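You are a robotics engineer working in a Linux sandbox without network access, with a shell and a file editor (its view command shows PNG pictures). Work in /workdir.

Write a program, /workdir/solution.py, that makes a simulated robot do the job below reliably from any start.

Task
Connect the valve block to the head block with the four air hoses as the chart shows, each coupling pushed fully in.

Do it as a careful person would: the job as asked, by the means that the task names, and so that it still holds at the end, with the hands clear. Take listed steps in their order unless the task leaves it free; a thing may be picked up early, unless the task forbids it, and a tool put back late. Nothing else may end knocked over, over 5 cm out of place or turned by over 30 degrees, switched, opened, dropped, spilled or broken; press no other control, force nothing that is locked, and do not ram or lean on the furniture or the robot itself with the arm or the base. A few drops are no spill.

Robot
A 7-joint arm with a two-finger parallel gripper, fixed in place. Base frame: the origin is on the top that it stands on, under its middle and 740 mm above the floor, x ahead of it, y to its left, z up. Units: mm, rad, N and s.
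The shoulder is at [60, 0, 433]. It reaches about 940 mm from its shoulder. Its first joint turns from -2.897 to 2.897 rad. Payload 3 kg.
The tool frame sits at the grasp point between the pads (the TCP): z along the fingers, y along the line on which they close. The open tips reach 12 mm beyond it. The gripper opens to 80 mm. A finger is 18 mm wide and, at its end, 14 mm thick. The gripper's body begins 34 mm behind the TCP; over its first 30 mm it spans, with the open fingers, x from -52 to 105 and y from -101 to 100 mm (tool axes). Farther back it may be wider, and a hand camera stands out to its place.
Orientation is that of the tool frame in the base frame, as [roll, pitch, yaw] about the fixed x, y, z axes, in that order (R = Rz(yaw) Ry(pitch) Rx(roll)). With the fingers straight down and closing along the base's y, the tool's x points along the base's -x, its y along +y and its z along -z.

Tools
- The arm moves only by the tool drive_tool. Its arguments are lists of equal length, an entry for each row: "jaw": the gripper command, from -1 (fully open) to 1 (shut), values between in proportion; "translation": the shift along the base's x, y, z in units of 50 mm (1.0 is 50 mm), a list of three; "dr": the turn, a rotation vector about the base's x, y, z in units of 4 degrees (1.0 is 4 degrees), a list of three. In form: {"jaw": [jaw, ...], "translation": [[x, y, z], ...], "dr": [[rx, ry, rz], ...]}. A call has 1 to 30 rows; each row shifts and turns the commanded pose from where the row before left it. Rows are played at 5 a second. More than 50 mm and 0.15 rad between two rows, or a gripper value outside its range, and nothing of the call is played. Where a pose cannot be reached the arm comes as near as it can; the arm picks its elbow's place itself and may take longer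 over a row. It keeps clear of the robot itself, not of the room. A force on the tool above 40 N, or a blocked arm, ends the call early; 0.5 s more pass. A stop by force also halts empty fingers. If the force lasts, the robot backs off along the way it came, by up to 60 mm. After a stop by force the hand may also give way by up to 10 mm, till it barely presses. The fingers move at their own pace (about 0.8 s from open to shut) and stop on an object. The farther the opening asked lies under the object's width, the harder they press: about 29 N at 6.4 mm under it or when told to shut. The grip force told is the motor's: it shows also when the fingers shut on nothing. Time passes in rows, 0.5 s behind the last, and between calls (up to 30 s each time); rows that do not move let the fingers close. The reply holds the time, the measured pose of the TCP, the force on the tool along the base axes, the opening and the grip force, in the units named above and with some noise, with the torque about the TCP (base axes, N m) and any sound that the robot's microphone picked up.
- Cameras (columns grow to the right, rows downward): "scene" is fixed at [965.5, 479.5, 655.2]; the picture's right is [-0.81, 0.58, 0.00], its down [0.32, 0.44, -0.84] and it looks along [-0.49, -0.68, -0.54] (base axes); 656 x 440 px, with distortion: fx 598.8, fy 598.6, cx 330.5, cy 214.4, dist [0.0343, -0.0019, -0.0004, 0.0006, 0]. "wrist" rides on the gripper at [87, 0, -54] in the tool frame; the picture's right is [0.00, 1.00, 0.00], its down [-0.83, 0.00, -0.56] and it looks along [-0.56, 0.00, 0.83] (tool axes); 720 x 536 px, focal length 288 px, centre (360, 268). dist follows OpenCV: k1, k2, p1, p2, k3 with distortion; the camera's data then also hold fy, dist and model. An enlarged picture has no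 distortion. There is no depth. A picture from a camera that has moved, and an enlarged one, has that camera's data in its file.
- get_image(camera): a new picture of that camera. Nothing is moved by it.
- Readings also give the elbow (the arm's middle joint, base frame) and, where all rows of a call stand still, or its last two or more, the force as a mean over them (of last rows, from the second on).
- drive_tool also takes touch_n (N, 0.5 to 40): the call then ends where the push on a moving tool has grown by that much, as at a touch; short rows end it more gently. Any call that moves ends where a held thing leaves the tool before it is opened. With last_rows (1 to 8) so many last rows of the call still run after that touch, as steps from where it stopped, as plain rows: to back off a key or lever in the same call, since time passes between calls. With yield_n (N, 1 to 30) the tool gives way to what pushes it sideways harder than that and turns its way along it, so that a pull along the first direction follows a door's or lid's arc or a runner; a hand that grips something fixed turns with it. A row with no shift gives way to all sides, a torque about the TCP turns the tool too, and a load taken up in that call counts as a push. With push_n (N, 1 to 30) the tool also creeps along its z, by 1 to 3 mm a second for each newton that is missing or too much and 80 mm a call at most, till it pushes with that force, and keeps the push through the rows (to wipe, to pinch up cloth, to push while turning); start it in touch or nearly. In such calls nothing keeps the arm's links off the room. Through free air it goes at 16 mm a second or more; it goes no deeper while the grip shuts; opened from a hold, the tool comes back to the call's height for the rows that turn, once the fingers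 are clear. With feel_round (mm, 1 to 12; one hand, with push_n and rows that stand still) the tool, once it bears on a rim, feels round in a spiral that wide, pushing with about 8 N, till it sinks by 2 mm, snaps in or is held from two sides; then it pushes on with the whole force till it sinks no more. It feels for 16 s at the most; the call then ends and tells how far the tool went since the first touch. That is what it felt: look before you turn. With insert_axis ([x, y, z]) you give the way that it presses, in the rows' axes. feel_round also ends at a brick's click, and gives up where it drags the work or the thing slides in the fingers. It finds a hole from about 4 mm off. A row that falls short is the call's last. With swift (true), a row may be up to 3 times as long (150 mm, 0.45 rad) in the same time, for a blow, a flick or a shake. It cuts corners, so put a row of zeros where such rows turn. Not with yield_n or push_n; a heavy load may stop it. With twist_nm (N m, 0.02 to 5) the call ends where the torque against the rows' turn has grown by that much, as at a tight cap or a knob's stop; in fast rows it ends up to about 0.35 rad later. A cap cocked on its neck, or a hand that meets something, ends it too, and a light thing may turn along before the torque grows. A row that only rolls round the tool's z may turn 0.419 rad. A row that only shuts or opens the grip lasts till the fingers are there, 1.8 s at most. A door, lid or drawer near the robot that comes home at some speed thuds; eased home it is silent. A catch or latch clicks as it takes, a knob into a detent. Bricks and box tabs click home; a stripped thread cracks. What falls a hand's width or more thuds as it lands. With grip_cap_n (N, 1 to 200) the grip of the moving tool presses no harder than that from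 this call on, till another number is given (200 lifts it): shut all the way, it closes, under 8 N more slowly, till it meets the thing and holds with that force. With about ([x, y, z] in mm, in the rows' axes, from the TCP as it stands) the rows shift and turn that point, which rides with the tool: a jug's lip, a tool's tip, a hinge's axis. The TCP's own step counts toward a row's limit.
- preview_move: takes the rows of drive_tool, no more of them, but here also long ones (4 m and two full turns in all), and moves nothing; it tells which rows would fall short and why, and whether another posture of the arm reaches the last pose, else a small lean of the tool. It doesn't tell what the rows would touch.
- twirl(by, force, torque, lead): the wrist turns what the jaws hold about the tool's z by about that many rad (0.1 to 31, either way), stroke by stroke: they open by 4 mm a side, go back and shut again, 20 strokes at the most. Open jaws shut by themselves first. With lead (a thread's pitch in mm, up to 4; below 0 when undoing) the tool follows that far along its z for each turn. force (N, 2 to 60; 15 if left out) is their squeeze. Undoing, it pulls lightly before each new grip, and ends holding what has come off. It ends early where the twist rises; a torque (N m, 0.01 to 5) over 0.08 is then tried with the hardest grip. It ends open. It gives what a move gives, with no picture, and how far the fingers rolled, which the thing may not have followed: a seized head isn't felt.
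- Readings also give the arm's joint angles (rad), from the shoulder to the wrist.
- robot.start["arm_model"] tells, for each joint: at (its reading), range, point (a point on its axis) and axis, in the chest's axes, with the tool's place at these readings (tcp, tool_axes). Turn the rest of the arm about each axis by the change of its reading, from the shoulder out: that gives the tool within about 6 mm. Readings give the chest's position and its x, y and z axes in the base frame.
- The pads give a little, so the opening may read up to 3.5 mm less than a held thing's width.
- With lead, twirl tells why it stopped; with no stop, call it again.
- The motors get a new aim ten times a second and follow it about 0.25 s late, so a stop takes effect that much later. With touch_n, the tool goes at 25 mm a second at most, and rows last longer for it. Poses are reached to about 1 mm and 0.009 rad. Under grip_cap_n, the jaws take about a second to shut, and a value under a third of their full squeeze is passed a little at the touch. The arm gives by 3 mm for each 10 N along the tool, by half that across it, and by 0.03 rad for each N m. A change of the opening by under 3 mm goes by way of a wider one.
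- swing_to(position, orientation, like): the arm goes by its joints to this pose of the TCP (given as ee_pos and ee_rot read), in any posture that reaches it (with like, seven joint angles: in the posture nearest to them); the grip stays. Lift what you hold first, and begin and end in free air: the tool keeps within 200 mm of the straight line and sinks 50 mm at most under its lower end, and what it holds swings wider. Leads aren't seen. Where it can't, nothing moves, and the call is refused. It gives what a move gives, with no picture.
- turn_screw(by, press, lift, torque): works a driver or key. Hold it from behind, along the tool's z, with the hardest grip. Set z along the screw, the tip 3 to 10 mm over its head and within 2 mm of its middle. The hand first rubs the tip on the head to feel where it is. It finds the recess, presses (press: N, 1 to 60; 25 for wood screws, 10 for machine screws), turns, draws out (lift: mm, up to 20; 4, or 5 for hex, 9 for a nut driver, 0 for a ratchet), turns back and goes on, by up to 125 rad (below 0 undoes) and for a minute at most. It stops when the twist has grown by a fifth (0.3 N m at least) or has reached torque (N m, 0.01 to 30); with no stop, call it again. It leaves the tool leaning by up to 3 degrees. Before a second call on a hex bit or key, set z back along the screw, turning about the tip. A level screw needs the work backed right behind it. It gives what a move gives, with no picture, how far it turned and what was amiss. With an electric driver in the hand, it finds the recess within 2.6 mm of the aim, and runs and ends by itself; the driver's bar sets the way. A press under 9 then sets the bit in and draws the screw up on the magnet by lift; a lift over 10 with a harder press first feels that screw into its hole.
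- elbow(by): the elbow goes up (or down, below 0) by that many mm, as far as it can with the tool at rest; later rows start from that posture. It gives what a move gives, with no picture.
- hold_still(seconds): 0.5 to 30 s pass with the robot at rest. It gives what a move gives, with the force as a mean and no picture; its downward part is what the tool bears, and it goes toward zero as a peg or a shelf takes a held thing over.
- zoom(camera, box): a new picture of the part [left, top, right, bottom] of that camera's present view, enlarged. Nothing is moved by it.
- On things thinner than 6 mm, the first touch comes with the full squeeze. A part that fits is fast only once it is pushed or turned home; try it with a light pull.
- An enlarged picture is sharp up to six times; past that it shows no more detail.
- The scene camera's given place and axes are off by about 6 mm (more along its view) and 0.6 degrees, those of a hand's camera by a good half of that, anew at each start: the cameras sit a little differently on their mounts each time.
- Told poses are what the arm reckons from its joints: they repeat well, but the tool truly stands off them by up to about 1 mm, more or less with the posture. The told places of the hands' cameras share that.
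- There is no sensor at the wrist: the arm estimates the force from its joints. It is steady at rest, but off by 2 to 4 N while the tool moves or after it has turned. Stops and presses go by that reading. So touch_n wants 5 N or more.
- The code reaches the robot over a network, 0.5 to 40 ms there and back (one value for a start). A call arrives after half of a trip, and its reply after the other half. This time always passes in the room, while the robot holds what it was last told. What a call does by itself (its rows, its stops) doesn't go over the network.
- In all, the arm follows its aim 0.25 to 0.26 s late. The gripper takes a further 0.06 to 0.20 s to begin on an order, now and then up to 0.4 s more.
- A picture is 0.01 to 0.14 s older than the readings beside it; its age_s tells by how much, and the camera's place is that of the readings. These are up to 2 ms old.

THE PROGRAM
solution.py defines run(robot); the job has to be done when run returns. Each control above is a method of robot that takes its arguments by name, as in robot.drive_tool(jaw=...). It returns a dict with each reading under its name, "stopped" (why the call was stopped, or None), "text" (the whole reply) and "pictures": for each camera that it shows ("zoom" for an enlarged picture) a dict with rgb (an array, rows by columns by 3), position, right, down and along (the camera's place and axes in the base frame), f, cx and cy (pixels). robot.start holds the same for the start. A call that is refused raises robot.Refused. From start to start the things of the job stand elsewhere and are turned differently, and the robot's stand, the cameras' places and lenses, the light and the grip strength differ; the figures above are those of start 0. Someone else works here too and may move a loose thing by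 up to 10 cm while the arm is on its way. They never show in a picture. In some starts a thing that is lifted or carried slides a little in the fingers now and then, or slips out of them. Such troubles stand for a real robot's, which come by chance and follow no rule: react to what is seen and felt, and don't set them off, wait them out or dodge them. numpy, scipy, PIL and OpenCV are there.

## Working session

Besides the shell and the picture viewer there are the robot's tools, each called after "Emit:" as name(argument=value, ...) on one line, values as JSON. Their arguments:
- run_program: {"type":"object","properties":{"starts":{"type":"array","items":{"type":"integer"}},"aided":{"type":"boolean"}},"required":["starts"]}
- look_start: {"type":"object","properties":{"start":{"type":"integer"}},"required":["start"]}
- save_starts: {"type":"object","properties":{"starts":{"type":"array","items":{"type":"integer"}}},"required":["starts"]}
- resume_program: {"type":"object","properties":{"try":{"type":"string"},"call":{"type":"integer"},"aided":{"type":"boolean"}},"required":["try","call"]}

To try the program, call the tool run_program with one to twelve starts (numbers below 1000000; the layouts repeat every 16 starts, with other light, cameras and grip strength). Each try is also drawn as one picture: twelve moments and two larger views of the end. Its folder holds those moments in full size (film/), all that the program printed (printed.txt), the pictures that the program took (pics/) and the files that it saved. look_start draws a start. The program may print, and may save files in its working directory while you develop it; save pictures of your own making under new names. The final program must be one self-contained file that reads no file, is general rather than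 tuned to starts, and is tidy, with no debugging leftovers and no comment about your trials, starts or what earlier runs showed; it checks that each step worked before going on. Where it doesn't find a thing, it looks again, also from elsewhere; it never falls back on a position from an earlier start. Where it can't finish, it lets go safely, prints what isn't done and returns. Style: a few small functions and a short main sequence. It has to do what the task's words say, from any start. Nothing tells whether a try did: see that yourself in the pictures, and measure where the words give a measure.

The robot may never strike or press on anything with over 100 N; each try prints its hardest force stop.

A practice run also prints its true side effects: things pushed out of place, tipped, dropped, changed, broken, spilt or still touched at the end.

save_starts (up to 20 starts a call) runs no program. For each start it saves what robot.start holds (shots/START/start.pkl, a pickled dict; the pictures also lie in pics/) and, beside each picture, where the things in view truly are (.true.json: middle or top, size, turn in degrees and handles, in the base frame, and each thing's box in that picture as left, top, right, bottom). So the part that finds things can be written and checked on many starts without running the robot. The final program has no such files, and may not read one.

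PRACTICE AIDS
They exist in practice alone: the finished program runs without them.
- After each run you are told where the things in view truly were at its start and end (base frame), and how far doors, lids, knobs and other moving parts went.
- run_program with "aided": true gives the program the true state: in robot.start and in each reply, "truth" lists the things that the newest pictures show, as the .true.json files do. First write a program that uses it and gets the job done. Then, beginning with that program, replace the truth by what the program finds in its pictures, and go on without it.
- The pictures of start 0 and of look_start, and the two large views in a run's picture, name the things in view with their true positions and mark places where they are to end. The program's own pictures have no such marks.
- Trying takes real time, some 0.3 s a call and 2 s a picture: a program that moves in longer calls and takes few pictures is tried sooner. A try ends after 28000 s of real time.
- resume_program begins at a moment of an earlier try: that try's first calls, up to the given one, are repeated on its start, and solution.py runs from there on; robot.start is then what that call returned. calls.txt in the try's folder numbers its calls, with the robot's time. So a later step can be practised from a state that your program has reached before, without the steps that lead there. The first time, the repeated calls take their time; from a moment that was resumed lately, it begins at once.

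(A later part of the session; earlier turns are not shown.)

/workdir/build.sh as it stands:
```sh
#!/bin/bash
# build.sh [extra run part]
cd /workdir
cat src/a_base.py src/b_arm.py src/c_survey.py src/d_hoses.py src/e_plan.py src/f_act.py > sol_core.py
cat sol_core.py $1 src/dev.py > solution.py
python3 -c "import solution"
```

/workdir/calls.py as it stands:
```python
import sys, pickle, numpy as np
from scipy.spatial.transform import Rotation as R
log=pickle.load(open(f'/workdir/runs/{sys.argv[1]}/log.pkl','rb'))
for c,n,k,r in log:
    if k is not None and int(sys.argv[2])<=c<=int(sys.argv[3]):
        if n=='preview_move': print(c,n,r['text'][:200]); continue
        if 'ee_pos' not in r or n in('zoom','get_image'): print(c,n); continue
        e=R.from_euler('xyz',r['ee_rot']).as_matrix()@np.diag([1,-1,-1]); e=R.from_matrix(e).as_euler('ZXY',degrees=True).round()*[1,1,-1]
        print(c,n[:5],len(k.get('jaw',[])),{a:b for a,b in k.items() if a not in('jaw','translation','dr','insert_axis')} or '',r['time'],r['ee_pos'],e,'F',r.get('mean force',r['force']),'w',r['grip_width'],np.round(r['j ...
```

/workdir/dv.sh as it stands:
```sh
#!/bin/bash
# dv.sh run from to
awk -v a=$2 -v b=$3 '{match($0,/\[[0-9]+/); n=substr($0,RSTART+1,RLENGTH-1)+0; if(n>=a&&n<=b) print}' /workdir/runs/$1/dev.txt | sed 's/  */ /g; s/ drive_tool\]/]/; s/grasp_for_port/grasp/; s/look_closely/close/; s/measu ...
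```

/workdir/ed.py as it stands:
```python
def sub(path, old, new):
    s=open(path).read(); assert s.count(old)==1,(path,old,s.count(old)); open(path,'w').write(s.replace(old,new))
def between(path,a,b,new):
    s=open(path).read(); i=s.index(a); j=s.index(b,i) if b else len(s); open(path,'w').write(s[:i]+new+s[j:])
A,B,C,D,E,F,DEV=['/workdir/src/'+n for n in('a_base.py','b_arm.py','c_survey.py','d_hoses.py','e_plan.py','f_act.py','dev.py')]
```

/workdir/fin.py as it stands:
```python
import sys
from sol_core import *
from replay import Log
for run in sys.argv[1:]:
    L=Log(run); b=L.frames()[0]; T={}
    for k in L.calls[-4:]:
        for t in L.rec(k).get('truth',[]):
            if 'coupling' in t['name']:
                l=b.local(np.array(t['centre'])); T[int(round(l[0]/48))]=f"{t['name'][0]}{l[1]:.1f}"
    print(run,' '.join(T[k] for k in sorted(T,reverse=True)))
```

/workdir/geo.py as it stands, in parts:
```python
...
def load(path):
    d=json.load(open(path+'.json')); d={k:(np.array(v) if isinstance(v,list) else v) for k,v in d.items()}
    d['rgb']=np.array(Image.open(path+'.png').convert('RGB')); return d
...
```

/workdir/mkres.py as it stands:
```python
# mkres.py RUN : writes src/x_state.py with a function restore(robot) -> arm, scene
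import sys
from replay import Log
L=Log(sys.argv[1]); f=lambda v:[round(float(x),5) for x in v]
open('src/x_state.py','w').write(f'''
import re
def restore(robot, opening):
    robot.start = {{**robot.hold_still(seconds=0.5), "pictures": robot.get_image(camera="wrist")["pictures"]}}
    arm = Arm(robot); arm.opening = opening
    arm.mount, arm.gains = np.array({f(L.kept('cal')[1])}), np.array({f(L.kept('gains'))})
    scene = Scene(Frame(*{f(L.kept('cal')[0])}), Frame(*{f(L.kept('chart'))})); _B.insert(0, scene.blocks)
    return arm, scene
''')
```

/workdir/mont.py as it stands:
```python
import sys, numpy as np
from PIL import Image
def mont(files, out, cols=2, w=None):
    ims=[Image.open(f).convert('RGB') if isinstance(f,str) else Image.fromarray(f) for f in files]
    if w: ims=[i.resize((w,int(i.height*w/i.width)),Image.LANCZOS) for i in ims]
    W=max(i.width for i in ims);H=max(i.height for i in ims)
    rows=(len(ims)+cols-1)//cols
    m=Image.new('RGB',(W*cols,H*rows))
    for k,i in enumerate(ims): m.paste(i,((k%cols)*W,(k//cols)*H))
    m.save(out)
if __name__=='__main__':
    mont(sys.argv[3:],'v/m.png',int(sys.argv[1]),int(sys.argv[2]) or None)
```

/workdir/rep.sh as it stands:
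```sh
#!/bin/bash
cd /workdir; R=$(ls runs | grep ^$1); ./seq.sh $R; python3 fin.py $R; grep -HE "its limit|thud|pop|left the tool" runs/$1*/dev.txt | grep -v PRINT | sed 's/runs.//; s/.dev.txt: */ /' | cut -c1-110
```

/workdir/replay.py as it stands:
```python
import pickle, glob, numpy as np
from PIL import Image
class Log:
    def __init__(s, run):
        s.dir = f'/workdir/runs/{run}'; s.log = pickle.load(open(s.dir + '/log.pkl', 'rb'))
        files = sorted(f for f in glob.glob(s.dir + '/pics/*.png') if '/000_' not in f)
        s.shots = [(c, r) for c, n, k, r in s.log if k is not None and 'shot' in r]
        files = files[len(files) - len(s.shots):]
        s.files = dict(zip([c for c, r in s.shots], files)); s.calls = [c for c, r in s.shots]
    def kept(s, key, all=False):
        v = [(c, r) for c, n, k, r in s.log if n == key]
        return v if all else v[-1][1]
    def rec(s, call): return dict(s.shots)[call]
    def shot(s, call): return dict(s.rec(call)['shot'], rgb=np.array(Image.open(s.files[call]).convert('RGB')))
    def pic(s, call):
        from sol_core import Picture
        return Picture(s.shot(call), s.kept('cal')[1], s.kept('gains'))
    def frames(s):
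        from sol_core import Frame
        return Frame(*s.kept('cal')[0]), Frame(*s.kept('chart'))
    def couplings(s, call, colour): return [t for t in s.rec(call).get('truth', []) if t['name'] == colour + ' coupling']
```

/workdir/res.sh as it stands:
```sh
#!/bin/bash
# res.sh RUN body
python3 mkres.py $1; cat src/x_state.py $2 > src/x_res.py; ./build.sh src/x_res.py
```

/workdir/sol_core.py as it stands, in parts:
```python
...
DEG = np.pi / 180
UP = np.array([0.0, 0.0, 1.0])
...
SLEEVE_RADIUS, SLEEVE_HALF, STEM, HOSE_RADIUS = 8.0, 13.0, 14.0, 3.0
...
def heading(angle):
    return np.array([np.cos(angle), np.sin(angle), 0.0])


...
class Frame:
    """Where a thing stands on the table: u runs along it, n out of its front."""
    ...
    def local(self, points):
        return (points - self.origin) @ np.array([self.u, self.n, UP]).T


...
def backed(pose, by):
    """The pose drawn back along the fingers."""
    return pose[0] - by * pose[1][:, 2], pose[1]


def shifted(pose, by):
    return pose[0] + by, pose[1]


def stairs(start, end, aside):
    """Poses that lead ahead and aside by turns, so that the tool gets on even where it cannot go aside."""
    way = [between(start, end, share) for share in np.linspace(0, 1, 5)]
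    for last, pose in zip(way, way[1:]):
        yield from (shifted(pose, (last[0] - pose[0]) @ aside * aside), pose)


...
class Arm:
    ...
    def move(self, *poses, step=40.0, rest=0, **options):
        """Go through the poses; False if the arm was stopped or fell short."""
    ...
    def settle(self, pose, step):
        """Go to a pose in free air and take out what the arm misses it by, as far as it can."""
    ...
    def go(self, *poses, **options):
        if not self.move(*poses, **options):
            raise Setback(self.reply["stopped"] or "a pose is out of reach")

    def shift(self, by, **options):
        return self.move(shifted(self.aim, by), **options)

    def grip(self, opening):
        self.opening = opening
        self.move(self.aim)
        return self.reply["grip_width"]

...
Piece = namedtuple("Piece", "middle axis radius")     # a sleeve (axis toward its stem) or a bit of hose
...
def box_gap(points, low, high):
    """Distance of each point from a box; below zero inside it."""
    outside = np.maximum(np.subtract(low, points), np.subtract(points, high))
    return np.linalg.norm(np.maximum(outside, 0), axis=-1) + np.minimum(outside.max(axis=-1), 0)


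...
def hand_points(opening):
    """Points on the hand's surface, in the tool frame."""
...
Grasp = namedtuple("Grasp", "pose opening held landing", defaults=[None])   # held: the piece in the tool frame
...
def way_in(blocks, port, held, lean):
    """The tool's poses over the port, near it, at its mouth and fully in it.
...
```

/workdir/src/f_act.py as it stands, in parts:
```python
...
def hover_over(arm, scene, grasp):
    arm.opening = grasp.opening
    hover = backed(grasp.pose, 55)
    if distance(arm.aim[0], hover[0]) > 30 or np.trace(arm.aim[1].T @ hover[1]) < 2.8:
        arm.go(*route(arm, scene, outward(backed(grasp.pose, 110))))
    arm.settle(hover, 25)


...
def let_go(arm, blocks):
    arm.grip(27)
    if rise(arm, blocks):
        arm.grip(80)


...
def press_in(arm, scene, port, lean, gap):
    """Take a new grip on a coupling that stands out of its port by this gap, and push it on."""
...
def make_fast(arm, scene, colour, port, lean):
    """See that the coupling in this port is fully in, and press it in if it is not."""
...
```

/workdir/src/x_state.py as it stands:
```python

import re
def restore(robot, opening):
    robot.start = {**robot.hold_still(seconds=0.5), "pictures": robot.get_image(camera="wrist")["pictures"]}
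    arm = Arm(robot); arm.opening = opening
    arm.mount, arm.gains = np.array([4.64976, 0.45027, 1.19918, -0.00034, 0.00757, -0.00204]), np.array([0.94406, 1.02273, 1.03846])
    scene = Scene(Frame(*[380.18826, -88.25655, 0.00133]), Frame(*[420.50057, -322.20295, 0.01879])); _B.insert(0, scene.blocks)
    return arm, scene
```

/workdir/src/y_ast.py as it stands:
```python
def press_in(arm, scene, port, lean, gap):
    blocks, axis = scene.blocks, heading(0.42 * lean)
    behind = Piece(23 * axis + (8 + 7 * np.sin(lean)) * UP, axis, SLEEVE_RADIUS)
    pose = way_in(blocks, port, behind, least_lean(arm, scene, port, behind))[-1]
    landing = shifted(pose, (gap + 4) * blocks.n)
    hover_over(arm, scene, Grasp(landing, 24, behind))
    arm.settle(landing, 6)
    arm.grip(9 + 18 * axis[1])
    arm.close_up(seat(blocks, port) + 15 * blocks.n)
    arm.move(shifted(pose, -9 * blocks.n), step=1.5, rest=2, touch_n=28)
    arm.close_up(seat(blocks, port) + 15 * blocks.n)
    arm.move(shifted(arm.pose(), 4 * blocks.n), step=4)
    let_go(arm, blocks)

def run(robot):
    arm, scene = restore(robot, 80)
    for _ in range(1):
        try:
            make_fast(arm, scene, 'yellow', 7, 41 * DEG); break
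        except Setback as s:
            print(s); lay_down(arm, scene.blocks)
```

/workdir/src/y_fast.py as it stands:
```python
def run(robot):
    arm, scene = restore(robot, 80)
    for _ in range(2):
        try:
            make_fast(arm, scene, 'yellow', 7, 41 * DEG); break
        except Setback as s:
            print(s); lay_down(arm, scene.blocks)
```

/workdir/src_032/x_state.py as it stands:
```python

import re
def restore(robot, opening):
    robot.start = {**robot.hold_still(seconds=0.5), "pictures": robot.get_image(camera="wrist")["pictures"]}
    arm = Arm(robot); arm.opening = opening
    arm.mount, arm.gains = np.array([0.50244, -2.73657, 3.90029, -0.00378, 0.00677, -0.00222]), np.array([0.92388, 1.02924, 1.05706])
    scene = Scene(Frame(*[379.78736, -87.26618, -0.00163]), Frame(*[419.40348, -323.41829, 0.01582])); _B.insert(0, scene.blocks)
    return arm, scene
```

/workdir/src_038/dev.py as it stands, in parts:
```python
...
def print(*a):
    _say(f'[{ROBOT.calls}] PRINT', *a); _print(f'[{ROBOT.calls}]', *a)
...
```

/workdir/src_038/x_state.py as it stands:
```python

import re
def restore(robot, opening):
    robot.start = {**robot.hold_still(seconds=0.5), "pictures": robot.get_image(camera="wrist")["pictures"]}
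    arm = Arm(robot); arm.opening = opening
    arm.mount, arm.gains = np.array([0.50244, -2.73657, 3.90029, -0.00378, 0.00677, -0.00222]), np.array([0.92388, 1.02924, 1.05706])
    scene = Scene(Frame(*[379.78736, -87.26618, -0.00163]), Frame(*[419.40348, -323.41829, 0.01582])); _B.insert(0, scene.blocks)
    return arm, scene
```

Emit:
resume_program(try="043_start173", call=100, aided=true)

```text
start 173: the program ran to its end; ended at 120 s after 30 calls; force stops 0; side effects: none; picture: runs/049_start173/film.png
truly, at the start (base frame, mm): red hose middle [490.0, -168.0, 4.0]; red coupling middle [758.0, -160.0, 8.0], turned 94.0 degrees; red coupling middle [223.0, -146.0, 8.0], turned 80.0 degrees; blue hose middle [355.0, -258.0, 4.0]; blue coupling middle [589.0, -265.0, 8.0], turned 88.0 degrees; blue coupling middle [121.0, -249.0, 8.0], turned 88.0 degrees; yellow hose middle [495.0, -18.0, 4.0]; yellow coupling middle [743.0, -30.0, 8.0], turned 87.0 degrees; yellow coupling middle [246.0, -6.0, 8.0], turned 87.0 degrees; green hose middle [304.0, -197.0, 4.0]; green coupling middle [517.0, -218.0, 8.0], turned 84.0 degrees; green coupling middle [91.0, -173.0, 8.0], turned 85.0 degrees; hose chart middle [423.0, -418.0, 133.0], turned -179.0 degrees; pack of hose clips middle [-15.0, -500.0, 20.0], turned 174.0 degrees
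truly, at the end (base frame, mm): red hose middle [490.0, -168.0, 4.0]; red coupling middle [758.0, -160.0, 8.0], turned 94.0 degrees; red coupling middle [223.0, -146.0, 8.0], turned 80.0 degrees; blue hose middle [355.0, -258.0, 4.0]; blue coupling middle [589.0, -265.0, 8.0], turned 88.0 degrees; blue coupling middle [121.0, -249.0, 8.0], turned 88.0 degrees; yellow hose middle [359.0, 55.0, 8.0]; yellow coupling middle [596.0, 25.0, 8.0], turned 74.0 degrees; yellow coupling middle [188.0, -53.0, 26.0], turned 179.0 degrees; green hose middle [304.0, -197.0, 4.0]; green coupling middle [517.0, -218.0, 8.0], turned 84.0 degrees; green coupling middle [91.0, -173.0, 8.0], turned 85.0 degrees; hose chart middle [423.0, -418.0, 133.0], turned -179.0 degrees
```

```bash
cd /workdir && ./dv.sh 049_start173 0 100; python3 calls.py 049_start173 10 32 | grep -v preview; ls runs/049_start173/pics | grep png
```

```text
[4] gap_at: y7 5.5 FAILED
[14] least_lean: 7 40
 [23] heard: snap; stopped in row 12: touch
[30] gap_at: y7 0.5
16 drive 10  101.2 [363.9, -31.2, 119.8] [-67. -38. -14.] F [0.6, 1.1, 0.4] w 23.7 
17 drive 7  103.2 [231.3, -21.7, 77.4] [-68. -38. -14.] F [2.1, 0.6, 0.5] w 23.7 
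18 drive 2  104.1 [231.7, -20.4, 77.6] [-68. -38. -14.] F [1.7, 1.3, 0.2] w 23.7 
19 drive 11  106.8 [195.3, -21.7, 35.8] [-68. -38. -13.] F [2.2, 0.6, 0.4] w 23.7 
20 drive 2  107.7 [196.5, -21.1, 35.7] [-68. -38. -14.] F [1.7, -0.9, 0.2] w 23.7 
21 drive 1  108.6 [196.1, -20.8, 35.8] [-68. -38. -14.] F [1.03, 0.52, 0.71] w 15.9 
22 zoom
23 drive 15 {'touch_n': 28} 111.5 [195.9, -25.3, 35.4] [-68. -38. -15.] F [-1.5, 5.1, 1.1] w 14.7 
24 zoom
25 drive 1  112.2 [196.4, -22.4, 35.0] [-68. -38. -14.] F [-2.3, 1.7, 0.3] w 14.7 
26 drive 1  113.1 [196.5, -22.4, 35.0] [-68. -38. -14.] F [-2.35, 1.94, 0.41] w 26.7 
27 drive 2 {'touch_n': 15} 116.5 [242.7, -22.2, 90.6] [-68. -38. -14.] F [1.6, -1.4, 0.2] w 26.7 
28 drive 1  117.8 [242.6, -22.2, 90.5] [-68. -38. -14.] F [1.66, -1.3, 0.5] w 80.1 
29 drive 9  120.1 [365.9, 1.6, 134.9] [-90.  -0.  31.] F [-0.7, -0.2, 0.3] w 80.1 
30 get_image
117_wrist.png
119_wrist.png
139_zoom.png
141_zoom.png
149_wrist.png
```

```bash
cd /workdir && python3 mont.py 2 500 runs/049_start173/pics/139_zoom.png runs/049_start173/pics/141_zoom.png
```

```text
(no output)
```

View /workdir/v/m.png

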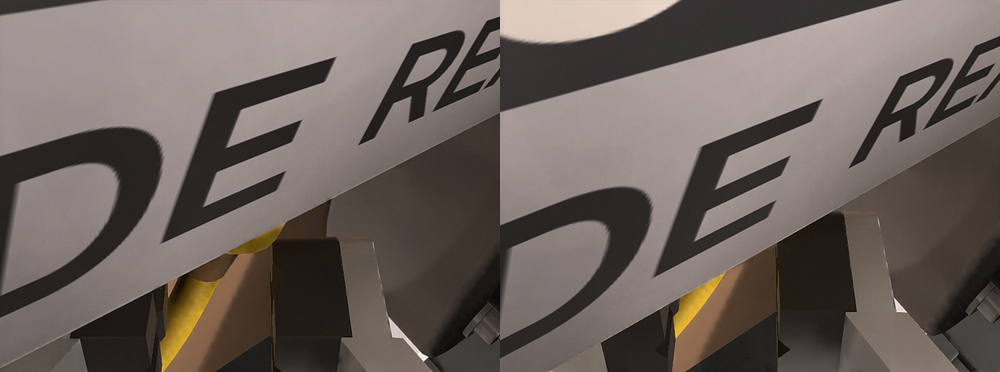

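```bash
cd /workdir && grep -H "gap_at.*FAILED" runs/0{35,36,37,38,39,40,41,42,43}*/dev.txt | sed 's/runs.//; s/.dev.txt:/ /; s/ FAILED//; s/gap_at://' | awk '{a[$1]=a[$1]" "$2$3"="$4} END{for(k in a) print k, a[k]}' | sort | cut -c1-200
```

```text
035_start93  [99]y7=3.0 [115]y7=4.0 [132]y7=3.5 [162]y7=3.5 [185]y7=4.0 [208]y7=4.0 [226]y7=3.0
037_start109  [104]y7=7.75 [126]y7=8.5 [221]y7=1.5
037_start125  [104]y7=2.75
037_start141  [291]y7=4.25
037_start93  [101]y7=1.5 [143]y2=1.5
039_start157  [167]y7=5.5 [185]y7=1.5
039_start173  [102]y7=1.75
040_start109  [207]y7=5.25 [230]y7=6.25 [252]y7=7.25
040_start125  [186]y7=3.25
040_start157  [102]y7=3.0
040_start189  [105]y7=3.75
041_start61  [105]y7=2.5
042_start173  [104]y7=3.5 [127]y7=4.0 [148]y7=4.0 [167]y7=4.25
043_start173  [101]y7=5.5 [123]y7=6.25
043_start189  [104]y7=7.25 [127]y7=7.5 [151]y7=8.5 [173]y7=9.25 [236]y7=9.25 [258]y7=10.0
043_start29  [102]y7=4.75
043_start45  [100]y7=1.75
```

```bash
cd /workdir && cat > t_hook.py <<'EOF'
from sol_core import *
blocks=Frame(380.2,-88.3,0); port=7
for phi in (12,15,17,20):
  for L in (38,39,40,41):
    axis=heading(phi*DEG); b=Piece(23*axis+12.6*UP,axis,8)
    pose=way_in(blocks,port,b,L*DEG)[-1]; o=[]
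    for g in (-3,0,8,14,18):
        p=shifted(pose,g*blocks.n); pts=p[0]+hand_points(26)@p[1].T
        o.append(box_gap(blocks.local(pts),(-220,-22,0),(220,22,46)).min().round(1))
    print(phi,L,'table',pts[:,2].min().round(1),'block',*o)
EOF
python3 t_hook.py; sed -i '/close_up/d' src/y_ast.py; ./res.sh 043_start189 src/y_ast.py
```

```text
12 38 table 5.0 block 11.0 10.9 9.9 9.0 8.3
12 39 table 3.2 block 9.9 9.8 8.8 7.9 7.2
12 40 table 1.4 block 8.8 8.7 7.7 6.7 6.1
12 41 table -0.3 block 7.7 7.6 6.6 5.6 4.9
15 38 table 5.1 block 8.3 8.2 6.7 6.0 4.9
15 39 table 3.4 block 7.2 7.2 5.7 4.8 3.7
15 40 table 1.6 block 6.0 6.0 4.7 3.6 2.4
15 41 table -0.2 block 4.9 4.9 3.7 2.4 1.2
17 38 table 5.3 block 6.7 6.0 4.4 3.7 2.8
17 39 table 3.5 block 5.5 5.0 3.3 2.9 1.5
17 40 table 1.8 block 4.3 4.0 2.2 1.6 0.3
17 41 table -0.0 block 3.1 3.1 1.6 0.4 -1.0
20 38 table 5.7 block 4.3 2.8 1.3 0.0 -0.3
20 39 table 3.9 block 3.1 1.6 -0.0 -0.0 -1.6
20 40 table 2.2 block 1.8 0.6 -0.7 -1.4 -2.9
20 41 table 0.4 block 0.6 0.5 -1.1 -2.7 -4.0
```

Emit:
resume_program(try="043_start189", call=257)

```text
start 189: the program ran to its end; ended at 382 s after 78 calls; force stops 0; side effects: none; picture: runs/050_start189/film.png
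truly, at the start (base frame, mm): red hose middle [490.0, -168.0, 4.0]; red coupling middle [758.0, -160.0, 8.0], turned 94.0 degrees; red coupling middle [223.0, -146.0, 8.0], turned 80.0 degrees; blue hose middle [355.0, -258.0, 4.0]; blue coupling middle [589.0, -265.0, 8.0], turned 88.0 degrees; yellow hose middle [495.0, -18.0, 4.0]; yellow coupling middle [743.0, -30.0, 8.0], turned 87.0 degrees; yellow coupling middle [246.0, -6.0, 8.0], turned 87.0 degrees; green hose middle [304.0, -197.0, 4.0]; green coupling middle [517.0, -218.0, 8.0], turned 84.0 degrees; green coupling middle [91.0, -173.0, 8.0], turned 85.0 degrees; hose chart middle [423.0, -418.0, 133.0], turned -179.0 degrees
truly, at the end (base frame, mm): red hose middle [490.0, -168.0, 4.0]; red coupling middle [758.0, -160.0, 8.0], turned 94.0 degrees; red coupling middle [223.0, -146.0, 8.0], turned 80.0 degrees; blue hose middle [355.0, -258.0, 4.0]; blue coupling middle [589.0, -265.0, 8.0], turned 88.0 degrees; blue coupling middle [121.0, -249.0, 8.0], turned 88.0 degrees; yellow hose middle [334.0, 59.0, 12.0]; yellow coupling middle [476.0, -53.0, 26.0], turned 0.0 degrees; yellow coupling middle [188.0, -53.0, 26.0], turned -180.0 degrees; green hose middle [304.0, -197.0, 4.0]; green coupling middle [517.0, -218.0, 8.0], turned 84.0 degrees; green coupling middle [91.0, -173.0, 8.0], turned 85.0 degrees; hose chart middle [423.0, -418.0, 133.0], turned -179.0 degrees
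```

```bash
cd /workdir && ./dv.sh 050_start189 0 100; python3 calls.py 050_start189 17 26 | grep -v preview; ./res.sh 042_start173 src/y_ast.py
```

```text
[4] gap_at: y7 10.0 FAILED
[15] least_lean: 7 41
 [24] stopped in row 13: touch
[30] gap_at: y7 7.0 FAILED
[41] least_lean: 7 41
[54] gap_at: y7 6.25 FAILED
[65] least_lean: 7 41
 [72] heard: snap; stopped in row 13: touch
[78] gap_at: y7 0.0
17 drive 10  317.3 [364.4, -19.9, 119.0] [-67. -39. -15.] F [1.7, 0.1, -1.3] w 24.1 
18 drive 7  319.2 [232.7, -13.5, 78.0] [-67. -39. -15.] F [1.0, -2.5, -1.4] w 24.1 
19 drive 2  320.1 [232.3, -14.3, 76.9] [-68. -39. -15.] F [1.3, -2.2, -0.1] w 24.1 
20 drive 11  322.9 [195.7, -12.8, 35.9] [-68. -39. -14.] F [0.9, -0.7, -0.1] w 24.1 
21 drive 2  323.8 [196.7, -13.5, 35.0] [-68. -39. -14.] F [2.0, -0.3, 4.2] w 24.1 
22 drive 2  324.7 [195.6, -14.5, 36.1] [-68. -39. -15.] F [2.1, -1.6, -0.4] w 24.1 
23 drive 1  325.6 [195.6, -14.5, 36.0] [-67. -39. -15.] F [1.94, -1.52, -0.87] w 13.9 
24 drive 17 {'touch_n': 28} 328.8 [197.3, -25.5, 35.7] [-67. -39. -15.] F [2.4, 5.0, 1.5] w 14.6 
25 drive 2  329.7 [195.1, -22.4, 36.2] [-67. -39. -15.] F [0.8, 0.1, 0.6] w 14.3 
26 drive 1  330.8 [195.1, -22.4, 36.2] [-67. -39. -15.] F [0.65, 0.56, -0.15] w 27.2 
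```

Emit:
resume_program(try="042_start173", call=126, aided=true)

```text
start 173: the program ran to its end; ended at 155 s after 26 calls; force stops 2, the hardest at 40 N; side effects: none; picture: runs/051_start173/film.png
truly, at the start (base frame, mm): red hose middle [490.0, -168.0, 4.0]; red coupling middle [758.0, -160.0, 8.0], turned 94.0 degrees; red coupling middle [223.0, -146.0, 8.0], turned 80.0 degrees; blue hose middle [355.0, -258.0, 4.0]; blue coupling middle [589.0, -265.0, 8.0], turned 88.0 degrees; blue coupling middle [121.0, -249.0, 8.0], turned 88.0 degrees; yellow hose middle [495.0, -18.0, 4.0]; yellow coupling middle [743.0, -30.0, 8.0], turned 87.0 degrees; yellow coupling middle [246.0, -6.0, 8.0], turned 87.0 degrees; green hose middle [304.0, -197.0, 4.0]; green coupling middle [517.0, -218.0, 8.0], turned 84.0 degrees; green coupling middle [91.0, -173.0, 8.0], turned 85.0 degrees; hose chart middle [423.0, -418.0, 133.0], turned -179.0 degrees; pack of hose clips middle [-15.0, -500.0, 20.0], turned 174.0 degrees
truly, at the end (base frame, mm): red hose middle [490.0, -168.0, 4.0]; red coupling middle [758.0, -160.0, 8.0], turned 94.0 degrees; red coupling middle [223.0, -146.0, 8.0], turned 80.0 degrees; blue hose middle [355.0, -258.0, 4.0]; blue coupling middle [589.0, -265.0, 8.0], turned 88.0 degrees; blue coupling middle [121.0, -249.0, 8.0], turned 88.0 degrees; yellow hose middle [358.0, 55.0, 8.0]; yellow coupling middle [594.0, 25.0, 8.0], turned 73.0 degrees; yellow coupling middle [188.0, -53.0, 26.0], turned 179.0 degrees; green hose middle [304.0, -197.0, 4.0]; green coupling middle [517.0, -218.0, 8.0], turned 84.0 degrees; green coupling middle [91.0, -173.0, 8.0], turned 85.0 degrees; hose chart middle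 [423.0, -418.0, 133.0], turned -179.0 degrees
```

```bash
cd /workdir && ./dv.sh 051_start173 0 100; python3 calls.py 051_start173 17 26 | grep -v preview
```

```text
[4] gap_at: y7 4.25 FAILED
[14] least_lean: 7 40
 [20] heard: snap; stopped in row 11: touch
[26] gap_at: y7 0.5
17 drive 7  140.5 [231.2, -21.8, 77.7] [-68. -38. -14.] F [0.8, 0.3, 0.4] w 24.0 
18 drive 11  143.2 [196.1, -22.4, 35.9] [-68. -38. -14.] F [-0.5, -1.3, 0.8] w 24.0 
19 drive 1  144.1 [196.1, -22.3, 35.9] [-68. -38. -14.] F [-0.68, -1.02, 0.68] w 14.4 
20 drive 14 {'touch_n': 28} 146.9 [194.9, -26.7, 35.8] [-68. -38. -14.] F [-0.5, 5.0, -0.4] w 13.8 
21 drive 2  147.8 [196.0, -23.7, 35.6] [-68. -38. -14.] F [-0.4, -0.7, -0.2] w 14.1 
22 drive 1  148.7 [196.0, -23.6, 35.6] [-68. -38. -14.] F [-0.07, 0.16, -0.31] w 27.3 
23 drive 2 {'touch_n': 15} 152.0 [240.6, -23.7, 90.4] [-68. -38. -14.] F [-0.8, 0.0, -0.8] w 27.3 
24 drive 1  153.1 [241.3, -23.0, 90.2] [-68. -38. -14.] F [-0.64, 0.46, -1.13] w 79.5 
25 drive 9  155.4 [367.0, 2.0, 135.2] [-90.  -0.  30.] F [-0.5, -0.4, -1.0] w 79.5 
26 get_image
```

```bash
cd /workdir && python3 calls.py 050_start189 45 50 | grep -v preview;  python3 calls.py 050_start189 69 73 | grep -v preview; ls runs/050_start189/pics | grep png | tr '\n' ' '; python3 - <<'EOF'
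import pickle
log=pickle.load(open('/workdir/runs/050_start189/log.pkl','rb'))
for c,n,k,r in log:
    if n=='preview_move' and 10<c<16: print(c,r['text'][:260])
EOF
cat src/x_state.py | grep Frame; python3 mkres.py 043_start189; grep Frame src/x_state.py
```

```text
45 drive 2  344.0 [231.9, -16.7, 77.1] [-68. -39. -15.] F [-0.5, -0.9, 0.7] w 24.5 
46 drive 11  346.7 [196.0, -16.4, 35.2] [-68. -38. -14.] F [-0.5, -3.1, 1.8] w 24.5 
47 drive 1  347.6 [196.1, -16.4, 35.2] [-68. -38. -14.] F [-0.3, -2.52, 1.95] w 14.3 
48 drive 16 {'touch_n': 28} 351.3 [195.9, -35.2, 35.8] [-68. -39. -15.] F [0.17, 13.89, 3.5] w 17.0 
49 drive 2  352.2 [195.7, -33.8, 35.6] [-68. -39. -15.] F [0.0, -1.8, 3.3] w 16.7 
50 drive 1  353.6 [195.8, -33.8, 35.8] [-68. -39. -15.] F [0.57, 3.34, -0.53] w 26.9 
69 drive 2  366.5 [232.4, -17.4, 76.5] [-68. -39. -14.] F [-1.1, -1.5, -1.1] w 24.5 
70 drive 11  369.2 [195.9, -17.2, 35.7] [-68. -39. -15.] F [-0.9, -2.3, -0.3] w 24.5 
71 drive 1  370.1 [196.0, -17.1, 35.6] [-68. -39. -15.] F [-0.79, -2.16, -0.42] w 14.6 
72 drive 16 {'touch_n': 28} 373.4 [195.7, -26.6, 36.3] [-68. -39. -15.] F [-0.2, 5.5, 2.0] w 14.6 
73 drive 2  374.3 [196.1, -23.1, 36.4] [-67. -39. -15.] F [1.0, 0.1, 1.0] w 14.6 
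297_wrist.png 299_wrist.png 327_wrist.png 352_wrist.png 377_wrist.png 11 would fall short: row 4, 5 (row 4: the arm would meet the robot's body; short by 41.0 mm and 0.017 rad; another posture of the arm reaches the last pose)
12 would fall short: row 4, 5 (row 4: the arm would meet the robot's body; short by 34.0 mm and 0.035 rad; another posture of the arm reaches the last pose)
13 would fall short: row 4, 5 (row 4: the arm would meet the robot's body; short by 26.0 mm and 0.035 rad; another posture of the arm reaches the last pose)
14 would fall short: row 4 (row 4: the arm would meet the robot's body; short by 15.0 mm and 0.035 rad; another posture of the arm reaches the last pose)
15 every row is in reach
    scene = Scene(Frame(*[380.14269, -88.29801, 0.00121]), Frame(*[420.42567, -322.24946, 0.01866])); _B.insert(0, scene.blocks)
    scene = Scene(Frame(*[379.52702, -86.18478, -0.0021]), Frame(*[421.53078, -322.31729, 0.01535])); _B.insert(0, scene.blocks)
```

```bash
cd /workdir && python3 - <<'EOF'
from ed import *
between(F,'def press_in(','def make_fast(','''def press_in(arm, scene, port, lean, gap):
    """Push a coupling on by this gap, with the fingers astride the hose behind its sleeve.

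    A hand that leans is also turned about the fingers, which takes its upper side away from the robot.
    """
    blocks, axis = scene.blocks, heading(0.42 * lean)
    ahead = Piece(23 * axis + (8 + 7.5 * np.sin(lean)) * UP, axis, SLEEVE_RADIUS)
    seated = way_in(blocks, port, ahead, 0.97 * lean)[-1]
    landing = shifted(seated, (gap + 3) * blocks.n)
    hover_over(arm, scene, Grasp(landing, 24, ahead))
    arm.go(backed(landing, 4), step=6, touch_n=15)
    arm.settle(landing, 2)
    arm.grip(8 + 12 * axis[1])
    arm.move(shifted(seated, -9 * blocks.n), step=1.5, rest=2, touch_n=30)
    arm.grip(27)
    arm.move(shifted(arm.pose(), 3 * blocks.n))
    let_go(arm, blocks)


''')
EOF
grep -n "def make_fast" src/f_act.py; sed -n '/^def press_in/,/^def connect/p' src/f_act.py | tail -22 | head -12; ./res.sh 043_start189 src/y_fast.py
```

```text
190:def make_fast(arm, scene, colour, port, lean):
    arm.settle(landing, 2)
    arm.grip(8 + 12 * axis[1])
    arm.move(shifted(seated, -9 * blocks.n), step=1.5, rest=2, touch_n=30)
    arm.grip(27)
    arm.move(shifted(arm.pose(), 3 * blocks.n))
    let_go(arm, blocks)


def make_fast(arm, scene, colour, port, lean):
    """See that the coupling in this port is fully in, and press it in if it is not."""
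    for tolerance in (1.2, 1.4, 1.8 + arm.heard_snap / 2, 2.2 + arm.heard_snap):
        gap = gap_at(arm, scene.blocks, colour, port)
```

Emit:
resume_program(try="043_start189", call=257)

```text
start 189: the program ran to its end; ended at 363 s after 35 calls; force stops 0; side effects: none; picture: runs/052_start189/film.png
truly, at the start (base frame, mm): red hose middle [490.0, -168.0, 4.0]; red coupling middle [758.0, -160.0, 8.0], turned 94.0 degrees; red coupling middle [223.0, -146.0, 8.0], turned 80.0 degrees; blue hose middle [355.0, -258.0, 4.0]; blue coupling middle [589.0, -265.0, 8.0], turned 88.0 degrees; yellow hose middle [495.0, -18.0, 4.0]; yellow coupling middle [743.0, -30.0, 8.0], turned 87.0 degrees; yellow coupling middle [246.0, -6.0, 8.0], turned 87.0 degrees; green hose middle [304.0, -197.0, 4.0]; green coupling middle [517.0, -218.0, 8.0], turned 84.0 degrees; green coupling middle [91.0, -173.0, 8.0], turned 85.0 degrees; hose chart middle [423.0, -418.0, 133.0], turned -179.0 degrees
truly, at the end (base frame, mm): red hose middle [490.0, -168.0, 4.0]; red coupling middle [758.0, -160.0, 8.0], turned 94.0 degrees; red coupling middle [223.0, -146.0, 8.0], turned 80.0 degrees; blue hose middle [355.0, -258.0, 4.0]; blue coupling middle [589.0, -265.0, 8.0], turned 88.0 degrees; blue coupling middle [121.0, -249.0, 8.0], turned 88.0 degrees; yellow hose middle [334.0, 59.0, 12.0]; yellow coupling middle [476.0, -53.0, 26.0], turned 0.0 degrees; yellow coupling middle [188.0, -53.0, 25.0], turned 180.0 degrees; green hose middle [304.0, -197.0, 4.0]; green coupling middle [517.0, -218.0, 8.0], turned 84.0 degrees; green coupling middle [91.0, -173.0, 8.0], turned 85.0 degrees; hose chart middle [423.0, -418.0, 133.0], turned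 -179.0 degrees
```

```bash
cd /workdir && ./dv.sh 052_start189 0 100; python3 calls.py 052_start189 8 17 | grep -v preview
```

```text
[4] gap_at: y7 10.0 FAILED
 [12] stopped in row 14: touch
[19] gap_at: y7 7.0 FAILED
 [28] heard: snap; stopped in row 12: touch
[35] gap_at: y7 0.25
8 drive 2  320.0 [231.5, -14.9, 78.3] [-68. -38. -14.] F [1.3, -1.8, -1.2] w 24.1 
9 drive 9 {'touch_n': 15} 322.6 [197.8, -14.5, 38.8] [-68. -38. -14.] F [-0.2, 1.2, 0.9] w 24.1 
10 drive 4  323.9 [195.5, -14.8, 35.5] [-68. -38. -14.] F [0.3, -0.9, 1.3] w 24.1 
11 drive 1  324.9 [195.5, -14.8, 35.4] [-68. -38. -14.] F [0.26, -0.85, 1.19] w 11.9 
12 drive 17 {'touch_n': 30} 328.2 [197.2, -25.3, 36.3] [-67. -37. -15.] F [1.6, 8.3, 2.0] w 12.6 
13 drive 1  330.5 [197.1, -24.8, 36.8] [-67. -37. -15.] F [0.12, 0.85, -0.29] w 26.9 
14 drive 1  331.2 [195.6, -23.1, 36.2] [-68. -37. -14.] F [0.7, 0.2, 0.4] w 26.9 
15 drive 1  332.0 [195.5, -23.1, 36.2] [-68. -37. -14.] F [0.88, 0.05, 0.14] w 26.9 
16 drive 2 {'touch_n': 15} 335.2 [239.2, -22.5, 89.1] [-68. -37. -14.] F [0.9, 0.9, -1.3] w 26.9 
17 drive 1  336.6 [239.2, -22.5, 89.0] [-68. -37. -14.] F [0.75, 0.71, -1.42] w 79.6 
```

```bash
cd /workdir && cat > src/x_weak.py <<'EOF'

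MAX_TURNS = 20
def push_home(arm, blocks, seated):
    arm.move(*stairs(arm.aim, shifted(seated, 5 * blocks.n), blocks.u), step=1.5, rest=2, touch_n=9)
    if (arm.pose()[0] - seated[0]) @ blocks.n > 10:
        return False
    arm.grip(27)
    arm.shift(3 * blocks.n)
    return True
EOF
./build.sh src/x_weak.py; grep -h "least_lean: 7" runs/04[12]*/dev.txt -m1 -H | sed 's/runs.//; s/.dev.txt.*lean: 7//' | tr '\n' ';'; cat seq.sh
```

```text
041_start100 12;041_start101 12;041_start109 41;041_start125 41;041_start173 41;041_start189 41;041_start61 41;041_start77 41;042_start102 12;042_start103 12;042_start104 12;042_start105 36;042_start106 12;042_start107 12;042_start108 12;042_start110 12;042_start111 38;042_start112 18;042_start115 18;042_start173 41;#!/bin/bash
for r in "$@"; do echo -n "$r: "; grep -E "grasp_for|clearing|PRINT|snap|FAILED" /workdir/runs/$r/dev.txt | python3 -c "
import sys,re
o=[];g=''
for l in sys.stdin:
    n=re.search(r'\[(\d+)',l).group(1)
    if 'grasp_for' in l:
        w=l.split(); g=w[2][0]+w[3]+('s' if 'SLIDE' in l else '')
    elif 'clearing' in l: o.append(f'C{g[0]}@{n}')
    elif 'snap' in l: o.append(g)
    elif 'FAILED' in l: o.append(f'F@{n}')
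    else: o.append(f'<{g}@{n} '+' '.join(l.split()[-3:])+'>' if 'again' in l else l.split('PRINT ')[1].strip()[:30])
print(' '.join(o))"; done
```

Emit:
run_program(starts=[173,189,111,105], aided=true)

```text
start 173: the program ran to its end; ended at 841 s after 578 calls; force stops 0; side effects: none; picture: runs/053_start173/film.png
truly, at the start (base frame, mm): red hose middle [490.0, -168.0, 4.0]; red coupling middle [758.0, -160.0, 8.0], turned 94.0 degrees; red coupling middle [223.0, -146.0, 8.0], turned 80.0 degrees; blue hose middle [355.0, -258.0, 4.0]; blue coupling middle [589.0, -265.0, 8.0], turned 88.0 degrees; blue coupling middle [121.0, -249.0, 8.0], turned 88.0 degrees; yellow hose middle [495.0, -18.0, 4.0]; yellow coupling middle [743.0, -30.0, 8.0], turned 87.0 degrees; yellow coupling middle [246.0, -6.0, 8.0], turned 87.0 degrees; green hose middle [304.0, -197.0, 4.0]; green coupling middle [517.0, -218.0, 8.0], turned 84.0 degrees; green coupling middle [91.0, -173.0, 8.0], turned 85.0 degrees; hose chart middle [423.0, -418.0, 133.0], turned -179.0 degrees; pack of hose clips middle [-15.0, -500.0, 20.0], turned 174.0 degrees
truly, at the end (base frame, mm): red hose middle [405.0, 62.0, 13.0]; red coupling middle [572.0, -53.0, 26.0], turned 1.0 degrees; red coupling middle [236.0, -53.0, 26.0], turned 180.0 degrees; blue hose middle [426.0, 65.0, 18.0]; blue coupling middle [524.0, -53.0, 26.0], turned 0.0 degrees; blue coupling middle [332.0, -53.0, 26.0], turned -180.0 degrees; yellow hose middle [334.0, 59.0, 13.0]; yellow coupling middle [476.0, -53.0, 26.0], turned 1.0 degrees; yellow coupling middle [188.0, -53.0, 26.0], turned 179.0 degrees; green hose middle [358.0, 58.0, 18.0]; green coupling middle [428.0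, -53.0, 26.0], turned 0.0 degrees; green coupling middle [284.0, -53.0, 26.0], turned -180.0 degrees; hose chart middle [423.0, -418.0, 133.0], turned -179.0 degrees
[578] All four hoses are connected.

start 189: the program ran to its end; ended at 835 s after 582 calls; force stops 0; side effects: none; picture: runs/053_start189/film.png
truly, at the start (base frame, mm): red hose middle [490.0, -168.0, 4.0]; red coupling middle [758.0, -160.0, 8.0], turned 94.0 degrees; red coupling middle [223.0, -146.0, 8.0], turned 80.0 degrees; blue hose middle [355.0, -258.0, 4.0]; blue coupling middle [589.0, -265.0, 8.0], turned 88.0 degrees; yellow hose middle [495.0, -18.0, 4.0]; yellow coupling middle [743.0, -30.0, 8.0], turned 87.0 degrees; yellow coupling middle [246.0, -6.0, 8.0], turned 87.0 degrees; green hose middle [304.0, -197.0, 4.0]; green coupling middle [517.0, -218.0, 8.0], turned 84.0 degrees; green coupling middle [91.0, -173.0, 8.0], turned 85.0 degrees; hose chart middle [423.0, -418.0, 133.0], turned -179.0 degrees
truly, at the end (base frame, mm): red hose middle [405.0, 62.0, 13.0]; red coupling middle [572.0, -53.0, 26.0], turned 2.0 degrees; red coupling middle [236.0, -53.0, 26.0], turned 179.0 degrees; blue hose middle [426.0, 65.0, 17.0]; blue coupling middle [524.0, -53.0, 26.0], turned 0.0 degrees; blue coupling middle [332.0, -53.0, 26.0], turned -180.0 degrees; yellow hose middle [333.0, 59.0, 12.0]; yellow coupling middle [476.0, -53.0, 26.0], turned 1.0 degrees; yellow coupling middle [188.0, -53.0, 26.0], turned 180.0 degrees; green hose middle [358.0, 58.0, 18.0]; green coupling middle [428.0, -53.0, 26.0], turned 0.0 degrees; green coupling middle [284.0, -53.0, 26.0], turned -180.0 degrees; hose chart middle [423.0, -418.0, 133.0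], turned -179.0 degrees
[582] All four hoses are connected.

start 111: the program ran to its end; ended at 916 s after 617 calls; force stops 0; side effects: green hose a on the floor; green hose b on the floor; picture: runs/053_start111/film.png
truly, at the start (base frame, mm): red hose middle [466.0, 175.0, 6.0]; red coupling middle [657.0, 363.0, 8.0], turned 130.0 degrees; red coupling middle [274.0, -10.0, 12.0], turned 137.0 degrees; blue hose middle [486.0, 75.0, 4.0]; blue coupling middle [646.0, 245.0, 8.0], turned 137.0 degrees; blue coupling middle [324.0, -94.0, 8.0], turned 137.0 degrees; yellow hose middle [376.0, 171.0, 4.0]; yellow coupling middle [566.0, 333.0, 8.0], turned 131.0 degrees; yellow coupling middle [188.0, 9.0, 8.0], turned 131.0 degrees; green hose middle [380.0, 71.0, 8.0]; green coupling middle [574.0, 142.0, 9.0], turned 88.0 degrees; green coupling middle [207.0, -52.0, 9.0], turned 120.0 degrees; hose chart middle [591.0, -21.0, 133.0], turned -138.0 degrees
truly, at the end (base frame, mm): red hose middle [285.0, 368.0, 10.0]; red coupling middle [477.0, 402.0, 26.0], turned 45.0 degrees; red coupling middle [240.0, 165.0, 26.0], turned -135.0 degrees; blue hose middle [291.0, 383.0, 16.0]; blue coupling middle [443.0, 368.0, 26.0], turned 45.0 degrees; blue coupling middle [308.0, 233.0, 26.0], turned -135.0 degrees; yellow hose middle [232.0, 315.0, 12.0]; yellow coupling middle [409.0, 334.0, 26.0], turned 46.0 degrees; yellow coupling middle [206.0, 131.0, 26.0], turned -136.0 degrees; hose chart middle [591.0, -21.0, 133.0], turned -138.0 degrees
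[218] Trying again: the fingers did not get hold
[401] Trying again: a pose is out of reach
[498] Trying again: there is no room to take the green hose
[511] Trying again: the green hose is not in sight
[524] Trying again: the green hose is not in sight
[537] Trying again: there is no room to take the green hose
[551] Trying again: the green hose is not in sight
[564] Trying again: the green hose is not in sight
[577] Trying again: the green hose is not in sight
[590] Trying again: the green hose is not in sight
[604] Trying again: there is no room to take the green hose
[617] Not connected: green.

start 105: the program ran to its end; ended at 1059 s after 683 calls; force stops 0; side effects: none; picture: runs/053_start105/film.png
truly, at the start (base frame, mm): red hose middle [425.0, 188.0, 4.0]; red coupling middle [600.0, 393.0, 8.0], turned 139.0 degrees; red coupling middle [255.0, -19.0, 8.0], turned 144.0 degrees; blue hose middle [638.0, 177.0, 4.0]; blue coupling middle [825.0, 318.0, 8.0], turned 127.0 degrees; blue coupling middle [451.0, 37.0, 8.0], turned 127.0 degrees; yellow hose middle [382.0, 349.0, 4.0]; yellow coupling middle [557.0, 526.0, 8.0], turned 135.0 degrees; yellow coupling middle [208.0, 171.0, 8.0], turned 135.0 degrees; green hose middle [381.0, 100.0, 6.0]; green coupling middle [555.0, 222.0, 8.0], turned 130.0 degrees; green coupling middle [188.0, 11.0, 8.0], turned 110.0 degrees; pack of hose clips middle [378.0, -329.0, 20.0], turned -141.0 degrees; hose chart middle [642.0, 7.0, 133.0], turned -136.0 degrees; pack of ferrules middle [286.0, -392.0, 20.0], turned -152.0 degrees
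truly, at the end (base frame, mm): red hose middle [286.0, 370.0, 11.0]; red coupling middle [477.0, 402.0, 26.0], turned 45.0 degrees; red coupling middle [240.0, 165.0, 26.0], turned -135.0 degrees; blue hose middle [295.0, 387.0, 20.0]; blue coupling middle [443.0, 369.0, 26.0], turned -135.0 degrees; blue coupling middle [307.0, 233.0, 26.0], turned 45.0 degrees; yellow hose middle [230.0, 313.0, 12.0]; yellow coupling middle [409.0, 334.0, 26.0], turned 46.0 degrees; yellow coupling middle [206.0, 131.0, 26.0], turned -136.0 degrees; green hose middle [250.0, 333.0, 17.0]; green coupling middle [375.0, 301.0, 26.0], turned -135.0 degrees; green coupling middle [274.0, 199.0, 26.0], turned 45.0 degrees; hose chart middle [642.0, 8.0, 133.0], turned -137.0 degrees
[609] Trying again: the blue coupling did not enter its port
[683] All four hoses are connected.
```

```bash
cd /workdir && ./rep.sh 053; for r in runs/053*; do grep gap_at $r/dev.txt | awk '{printf "%s=%s ", $3,$4}'; echo; done
```

```text
053_start105: Cy@48 F@106 y7 F@160 y2 F@221 r6 F@275 r0 Cg@301 F@349 g5 F@403 g3 Cb@429 Cb@460 Cb@490 F@530 F@544 b4 F@593 F@598 F@604 <b1@609 enter its port> F@645 F@657 b1 All four hoses are connected.
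053_start111: Cy@47 Cy@70 F@131 y7 F@188 y2 Cr@213 <r6@218 not get hold> F@256 F@272 r6 F@328 r0 Cg@357 <b4@401 out of reach> F@417 b4 F@472 b1 <b1@498 the green hose> <b1@511 not in sight> <b1@524 not in sight> <b1@537 the green hose> <b1@551 not in sight> <b1@564 not in sight> <b1@577 not in sight> <b1@590 not in sight> <b1@604 the green hose> Not connected: green.
053_start173: Cy@50 F@118 y7 F@172 y2 Cr@200 F@251 r6 F@307 r0 Cg@335 F@384 g5 F@439 g3 F@496 b4 F@554 b1 All four hoses are connected.
053_start189: F@99 F@113 y7 F@172 y2 Cr@200 F@253 r6 F@308 r0 Cg@337 F@390 g5 F@447 g3 F@499 b4 F@555 b1 All four hoses are connected.
053_start105 r32.2 b33.0 y32.5 g33.3 b33.6 g33.0 r33.1 y33.3
053_start111 g170.2 r33.8 b33.8 g224.7 b33.8 r33.8 y33.8
053_start173 r34.9 b35.0 y35.0 g35.1 b35.3 g35.4 r35.5 y35.5
053_start189 r33.7 b33.6 y33.5 g33.3 b33.1 g32.9 r32.8 y32.7
053_start105 [260 drive_tool] heard: thud
053_start111 [218 drive_tool] stopped in row 1: the held thing left the tool
053_start111 [369 drive_tool] heard: thud, thud
053_start111 [371 drive_tool] heard: thud
y7=7.5 y7=0.75 y2=7.5 y2=0.75 r6=5.75 r6=0.0 r0=7.5 r0=0.5 g5=6.25 g5=-0.5 g3=7.25 g3=0.0 b4=6.75 b4=-0.25 b1=6.25 b1=-0.25 
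y7=6.75 y7=0.75 y2=7.0 y2=0.5 r6=6.0 r6=0.25 r0=6.75 r0=-0.25 b4=6.5 b4=-0.25 b1=6.25 b1=-0.25 
y7=8.5 y7=0.5 y2=7.0 y2=0.5 r6=6.75 r6=0.25 r0=8.5 r0=0.5 g5=6.25 g5=0.25 g3=6.75 g3=0.25 b4=7.0 b4=0.0 b1=6.75 b1=0.0 
y7=10.0 y7=5.75 y7=0.5 y2=6.75 y2=0.0 r6=6.75 r6=0.0 r0=6.75 r0=0.5 g5=7.25 g5=0.25 g3=7.0 g3=0.0 b4=6.75 b4=0.0 b1=6.25 b1=-0.5 
```

```bash
cd /workdir && ./dv.sh 053_start111 340 402 260; python3 calls.py 053_start111 357 374 | grep -v preview; ls runs/053_start111/pics | grep png | tr '\n' ' ' | sed 's/_wrist.png/w/g; s/_zoom.png/z/g'; cat top.py | head -30
```

```text
[346] gap_at: r0 -0.25
[356] over: r | y | g -227,-52,12 h195 p-12, 147,-72,13 h324 p-20 | b -268,-211,9 h183 p4, 194,-133,9 h6 p0 chart [-23. -250.]
[356] grasp: green 5 none
[357] clearing_move: [-89. -0. 59.] lift 85 to [34. -88. 59.]
 [369] heard: thud, thud
 [371] heard: thud
[377] over: r | y | g | b -267,-210,9 h183 p4, 194,-133,10 h6 p0 chart [-23. -250.]
[378] grasp: blue 4 [4.9 5.1] -4.2 open 34
[383] close: -266,-209,9 h184 p-0 err [-0.5 0.2 0.5] 0 tilt 90
[384] grasp: blue 4 [4.8 5.6] 0.1 open 34
[392] hold: [5.5 5.5] -1.3 truth [7.1 -0.1 5.6] tilt 91
 [401] REACH: row 4 (row 4: joint 6, 7 at its end (1 is at the shoulder); short by 17.0 mm and 0.087 rad)
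[401] PRINT Trying again: a pose is out of reach
359 drive 12  548.1 [305.5, 181.1, 169.5] [-107.    0.   -0.] F [-0.7, 0.1, -0.4] w 16.7 
360 drive 4  549.4 [302.7, 179.0, 113.9] [-107.    0.   -0.] F [1.1, 0.0, 0.5] w 16.7 
361 drive 10 {'touch_n': 12} 552.1 [302.6, 179.2, 58.9] [-107.    0.   -0.] F [-1.4, 1.0, -0.5] w 16.7 
362 drive 1  554.0 [302.8, 179.3, 58.9] [-107.    0.    0.] F [-1.35, 0.57, -0.29] w 5.4 
363 drive 25 {'touch_n': 12} 564.0 [451.6, 204.3, 143.6] [-135.    0.    0.] F [-2.7, -1.5, -0.3] w 5.4 
364 drive 17 {'touch_n': 8} 568.4 [451.5, 204.9, 44.9] [-135.    0.    0.] F [2.4, -0.3, 1.1] w 5.4 
365 drive 1  569.3 [451.5, 204.8, 44.8] [-135.    0.    0.] F [2.45, -0.67, 0.69] w 27.3 
366 drive 2 {'touch_n': 15} 571.6 [451.6, 204.3, 89.1] [-135.    0.    0.] F [-0.1, -0.5, -1.2] w 27.5 
367 drive 1  572.9 [451.6, 204.2, 89.0] [-135.    0.    0.] F [-0.17, -0.72, -1.07] w 79.7 
368 drive 4  574.2 [450.8, 204.6, 168.9] [-135.    0.    0.] F [-0.7, 0.4, 0.3] w 79.7 
369 drive 14  577.5 [425.4, 455.8, 328.9] [-45.   0.  25.] F [0.3, 1.4, 1.0] w 79.7 
370 get_image
371 drive 7  579.5 [284.0, 285.9, 328.7] [-45.   0.  25.] F [0.0, 3.4, 0.7] w 79.7 
372 get_image
373 drive 5  581.0 [418.8, 277.9, 329.1] [-45.   0.  25.] F [0.0, 1.8, -1.9] w 79.7 
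374 get_image
000_scene.png 000w 004w 006w 009w 011w 014w 016w 018w 021w 023w 044w 046w 049w 051w 075w 077w 079w 082w 103w 106w 108w 110w 120z 136z 155w 173w 177w 179w 181w 184w 192z 206z 218w 233w 237w 239w 241w 243w 257w 260w 262w 264w 271z 286z 293z 308w 325w 328w 330w 332w 335w 342z 357z 367w 386w 389w 392w 394w 396w 412w 414w 416w 419w 426z 435z 452w 454w 456w 458w 461w 476w 480w 482w 484w 486w 493z 508z 519w 535w 538w 540w 542w 544w 552w 554w 556w 558w 565w 567w 569w 571w 578w 581w 583w 585w 593w 595w 597w 599w 606w 608w 610w 612w 620w 622w 624w 626w 633w 635w 637w 639w 647w 649w 651w 653w 661w 663w 665w 667w import sys
from sol_core import *
from replay import Log
from mont import mont
ims=[]
for a in sys.argv[3:]:
    if 'start' in a: L=Log(a); b=L.frames()[0]; sc=[c for c,_ in L.kept('scene',True)]; name=a[9:]; continue
    for c in (sc if a=='all' else [min(sc,key=lambda c:abs(c-int(a)))]):
        k=[x for x in L.calls if x<=c][-4]; w=int(sys.argv[2])
        im=L.pic(k).flat(b.at(40,-30,20),-b.u,b.n,370,250,740/w); im=np.uint8((im*(75/np.median(im))).clip(0,255)).copy()
        cv2.putText(im,f'{name}:{c}',(4,14),0,.5,(255,255,255),1); ims.append(im)
mont(ims,'v/m.png',int(sys.argv[1]))
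```

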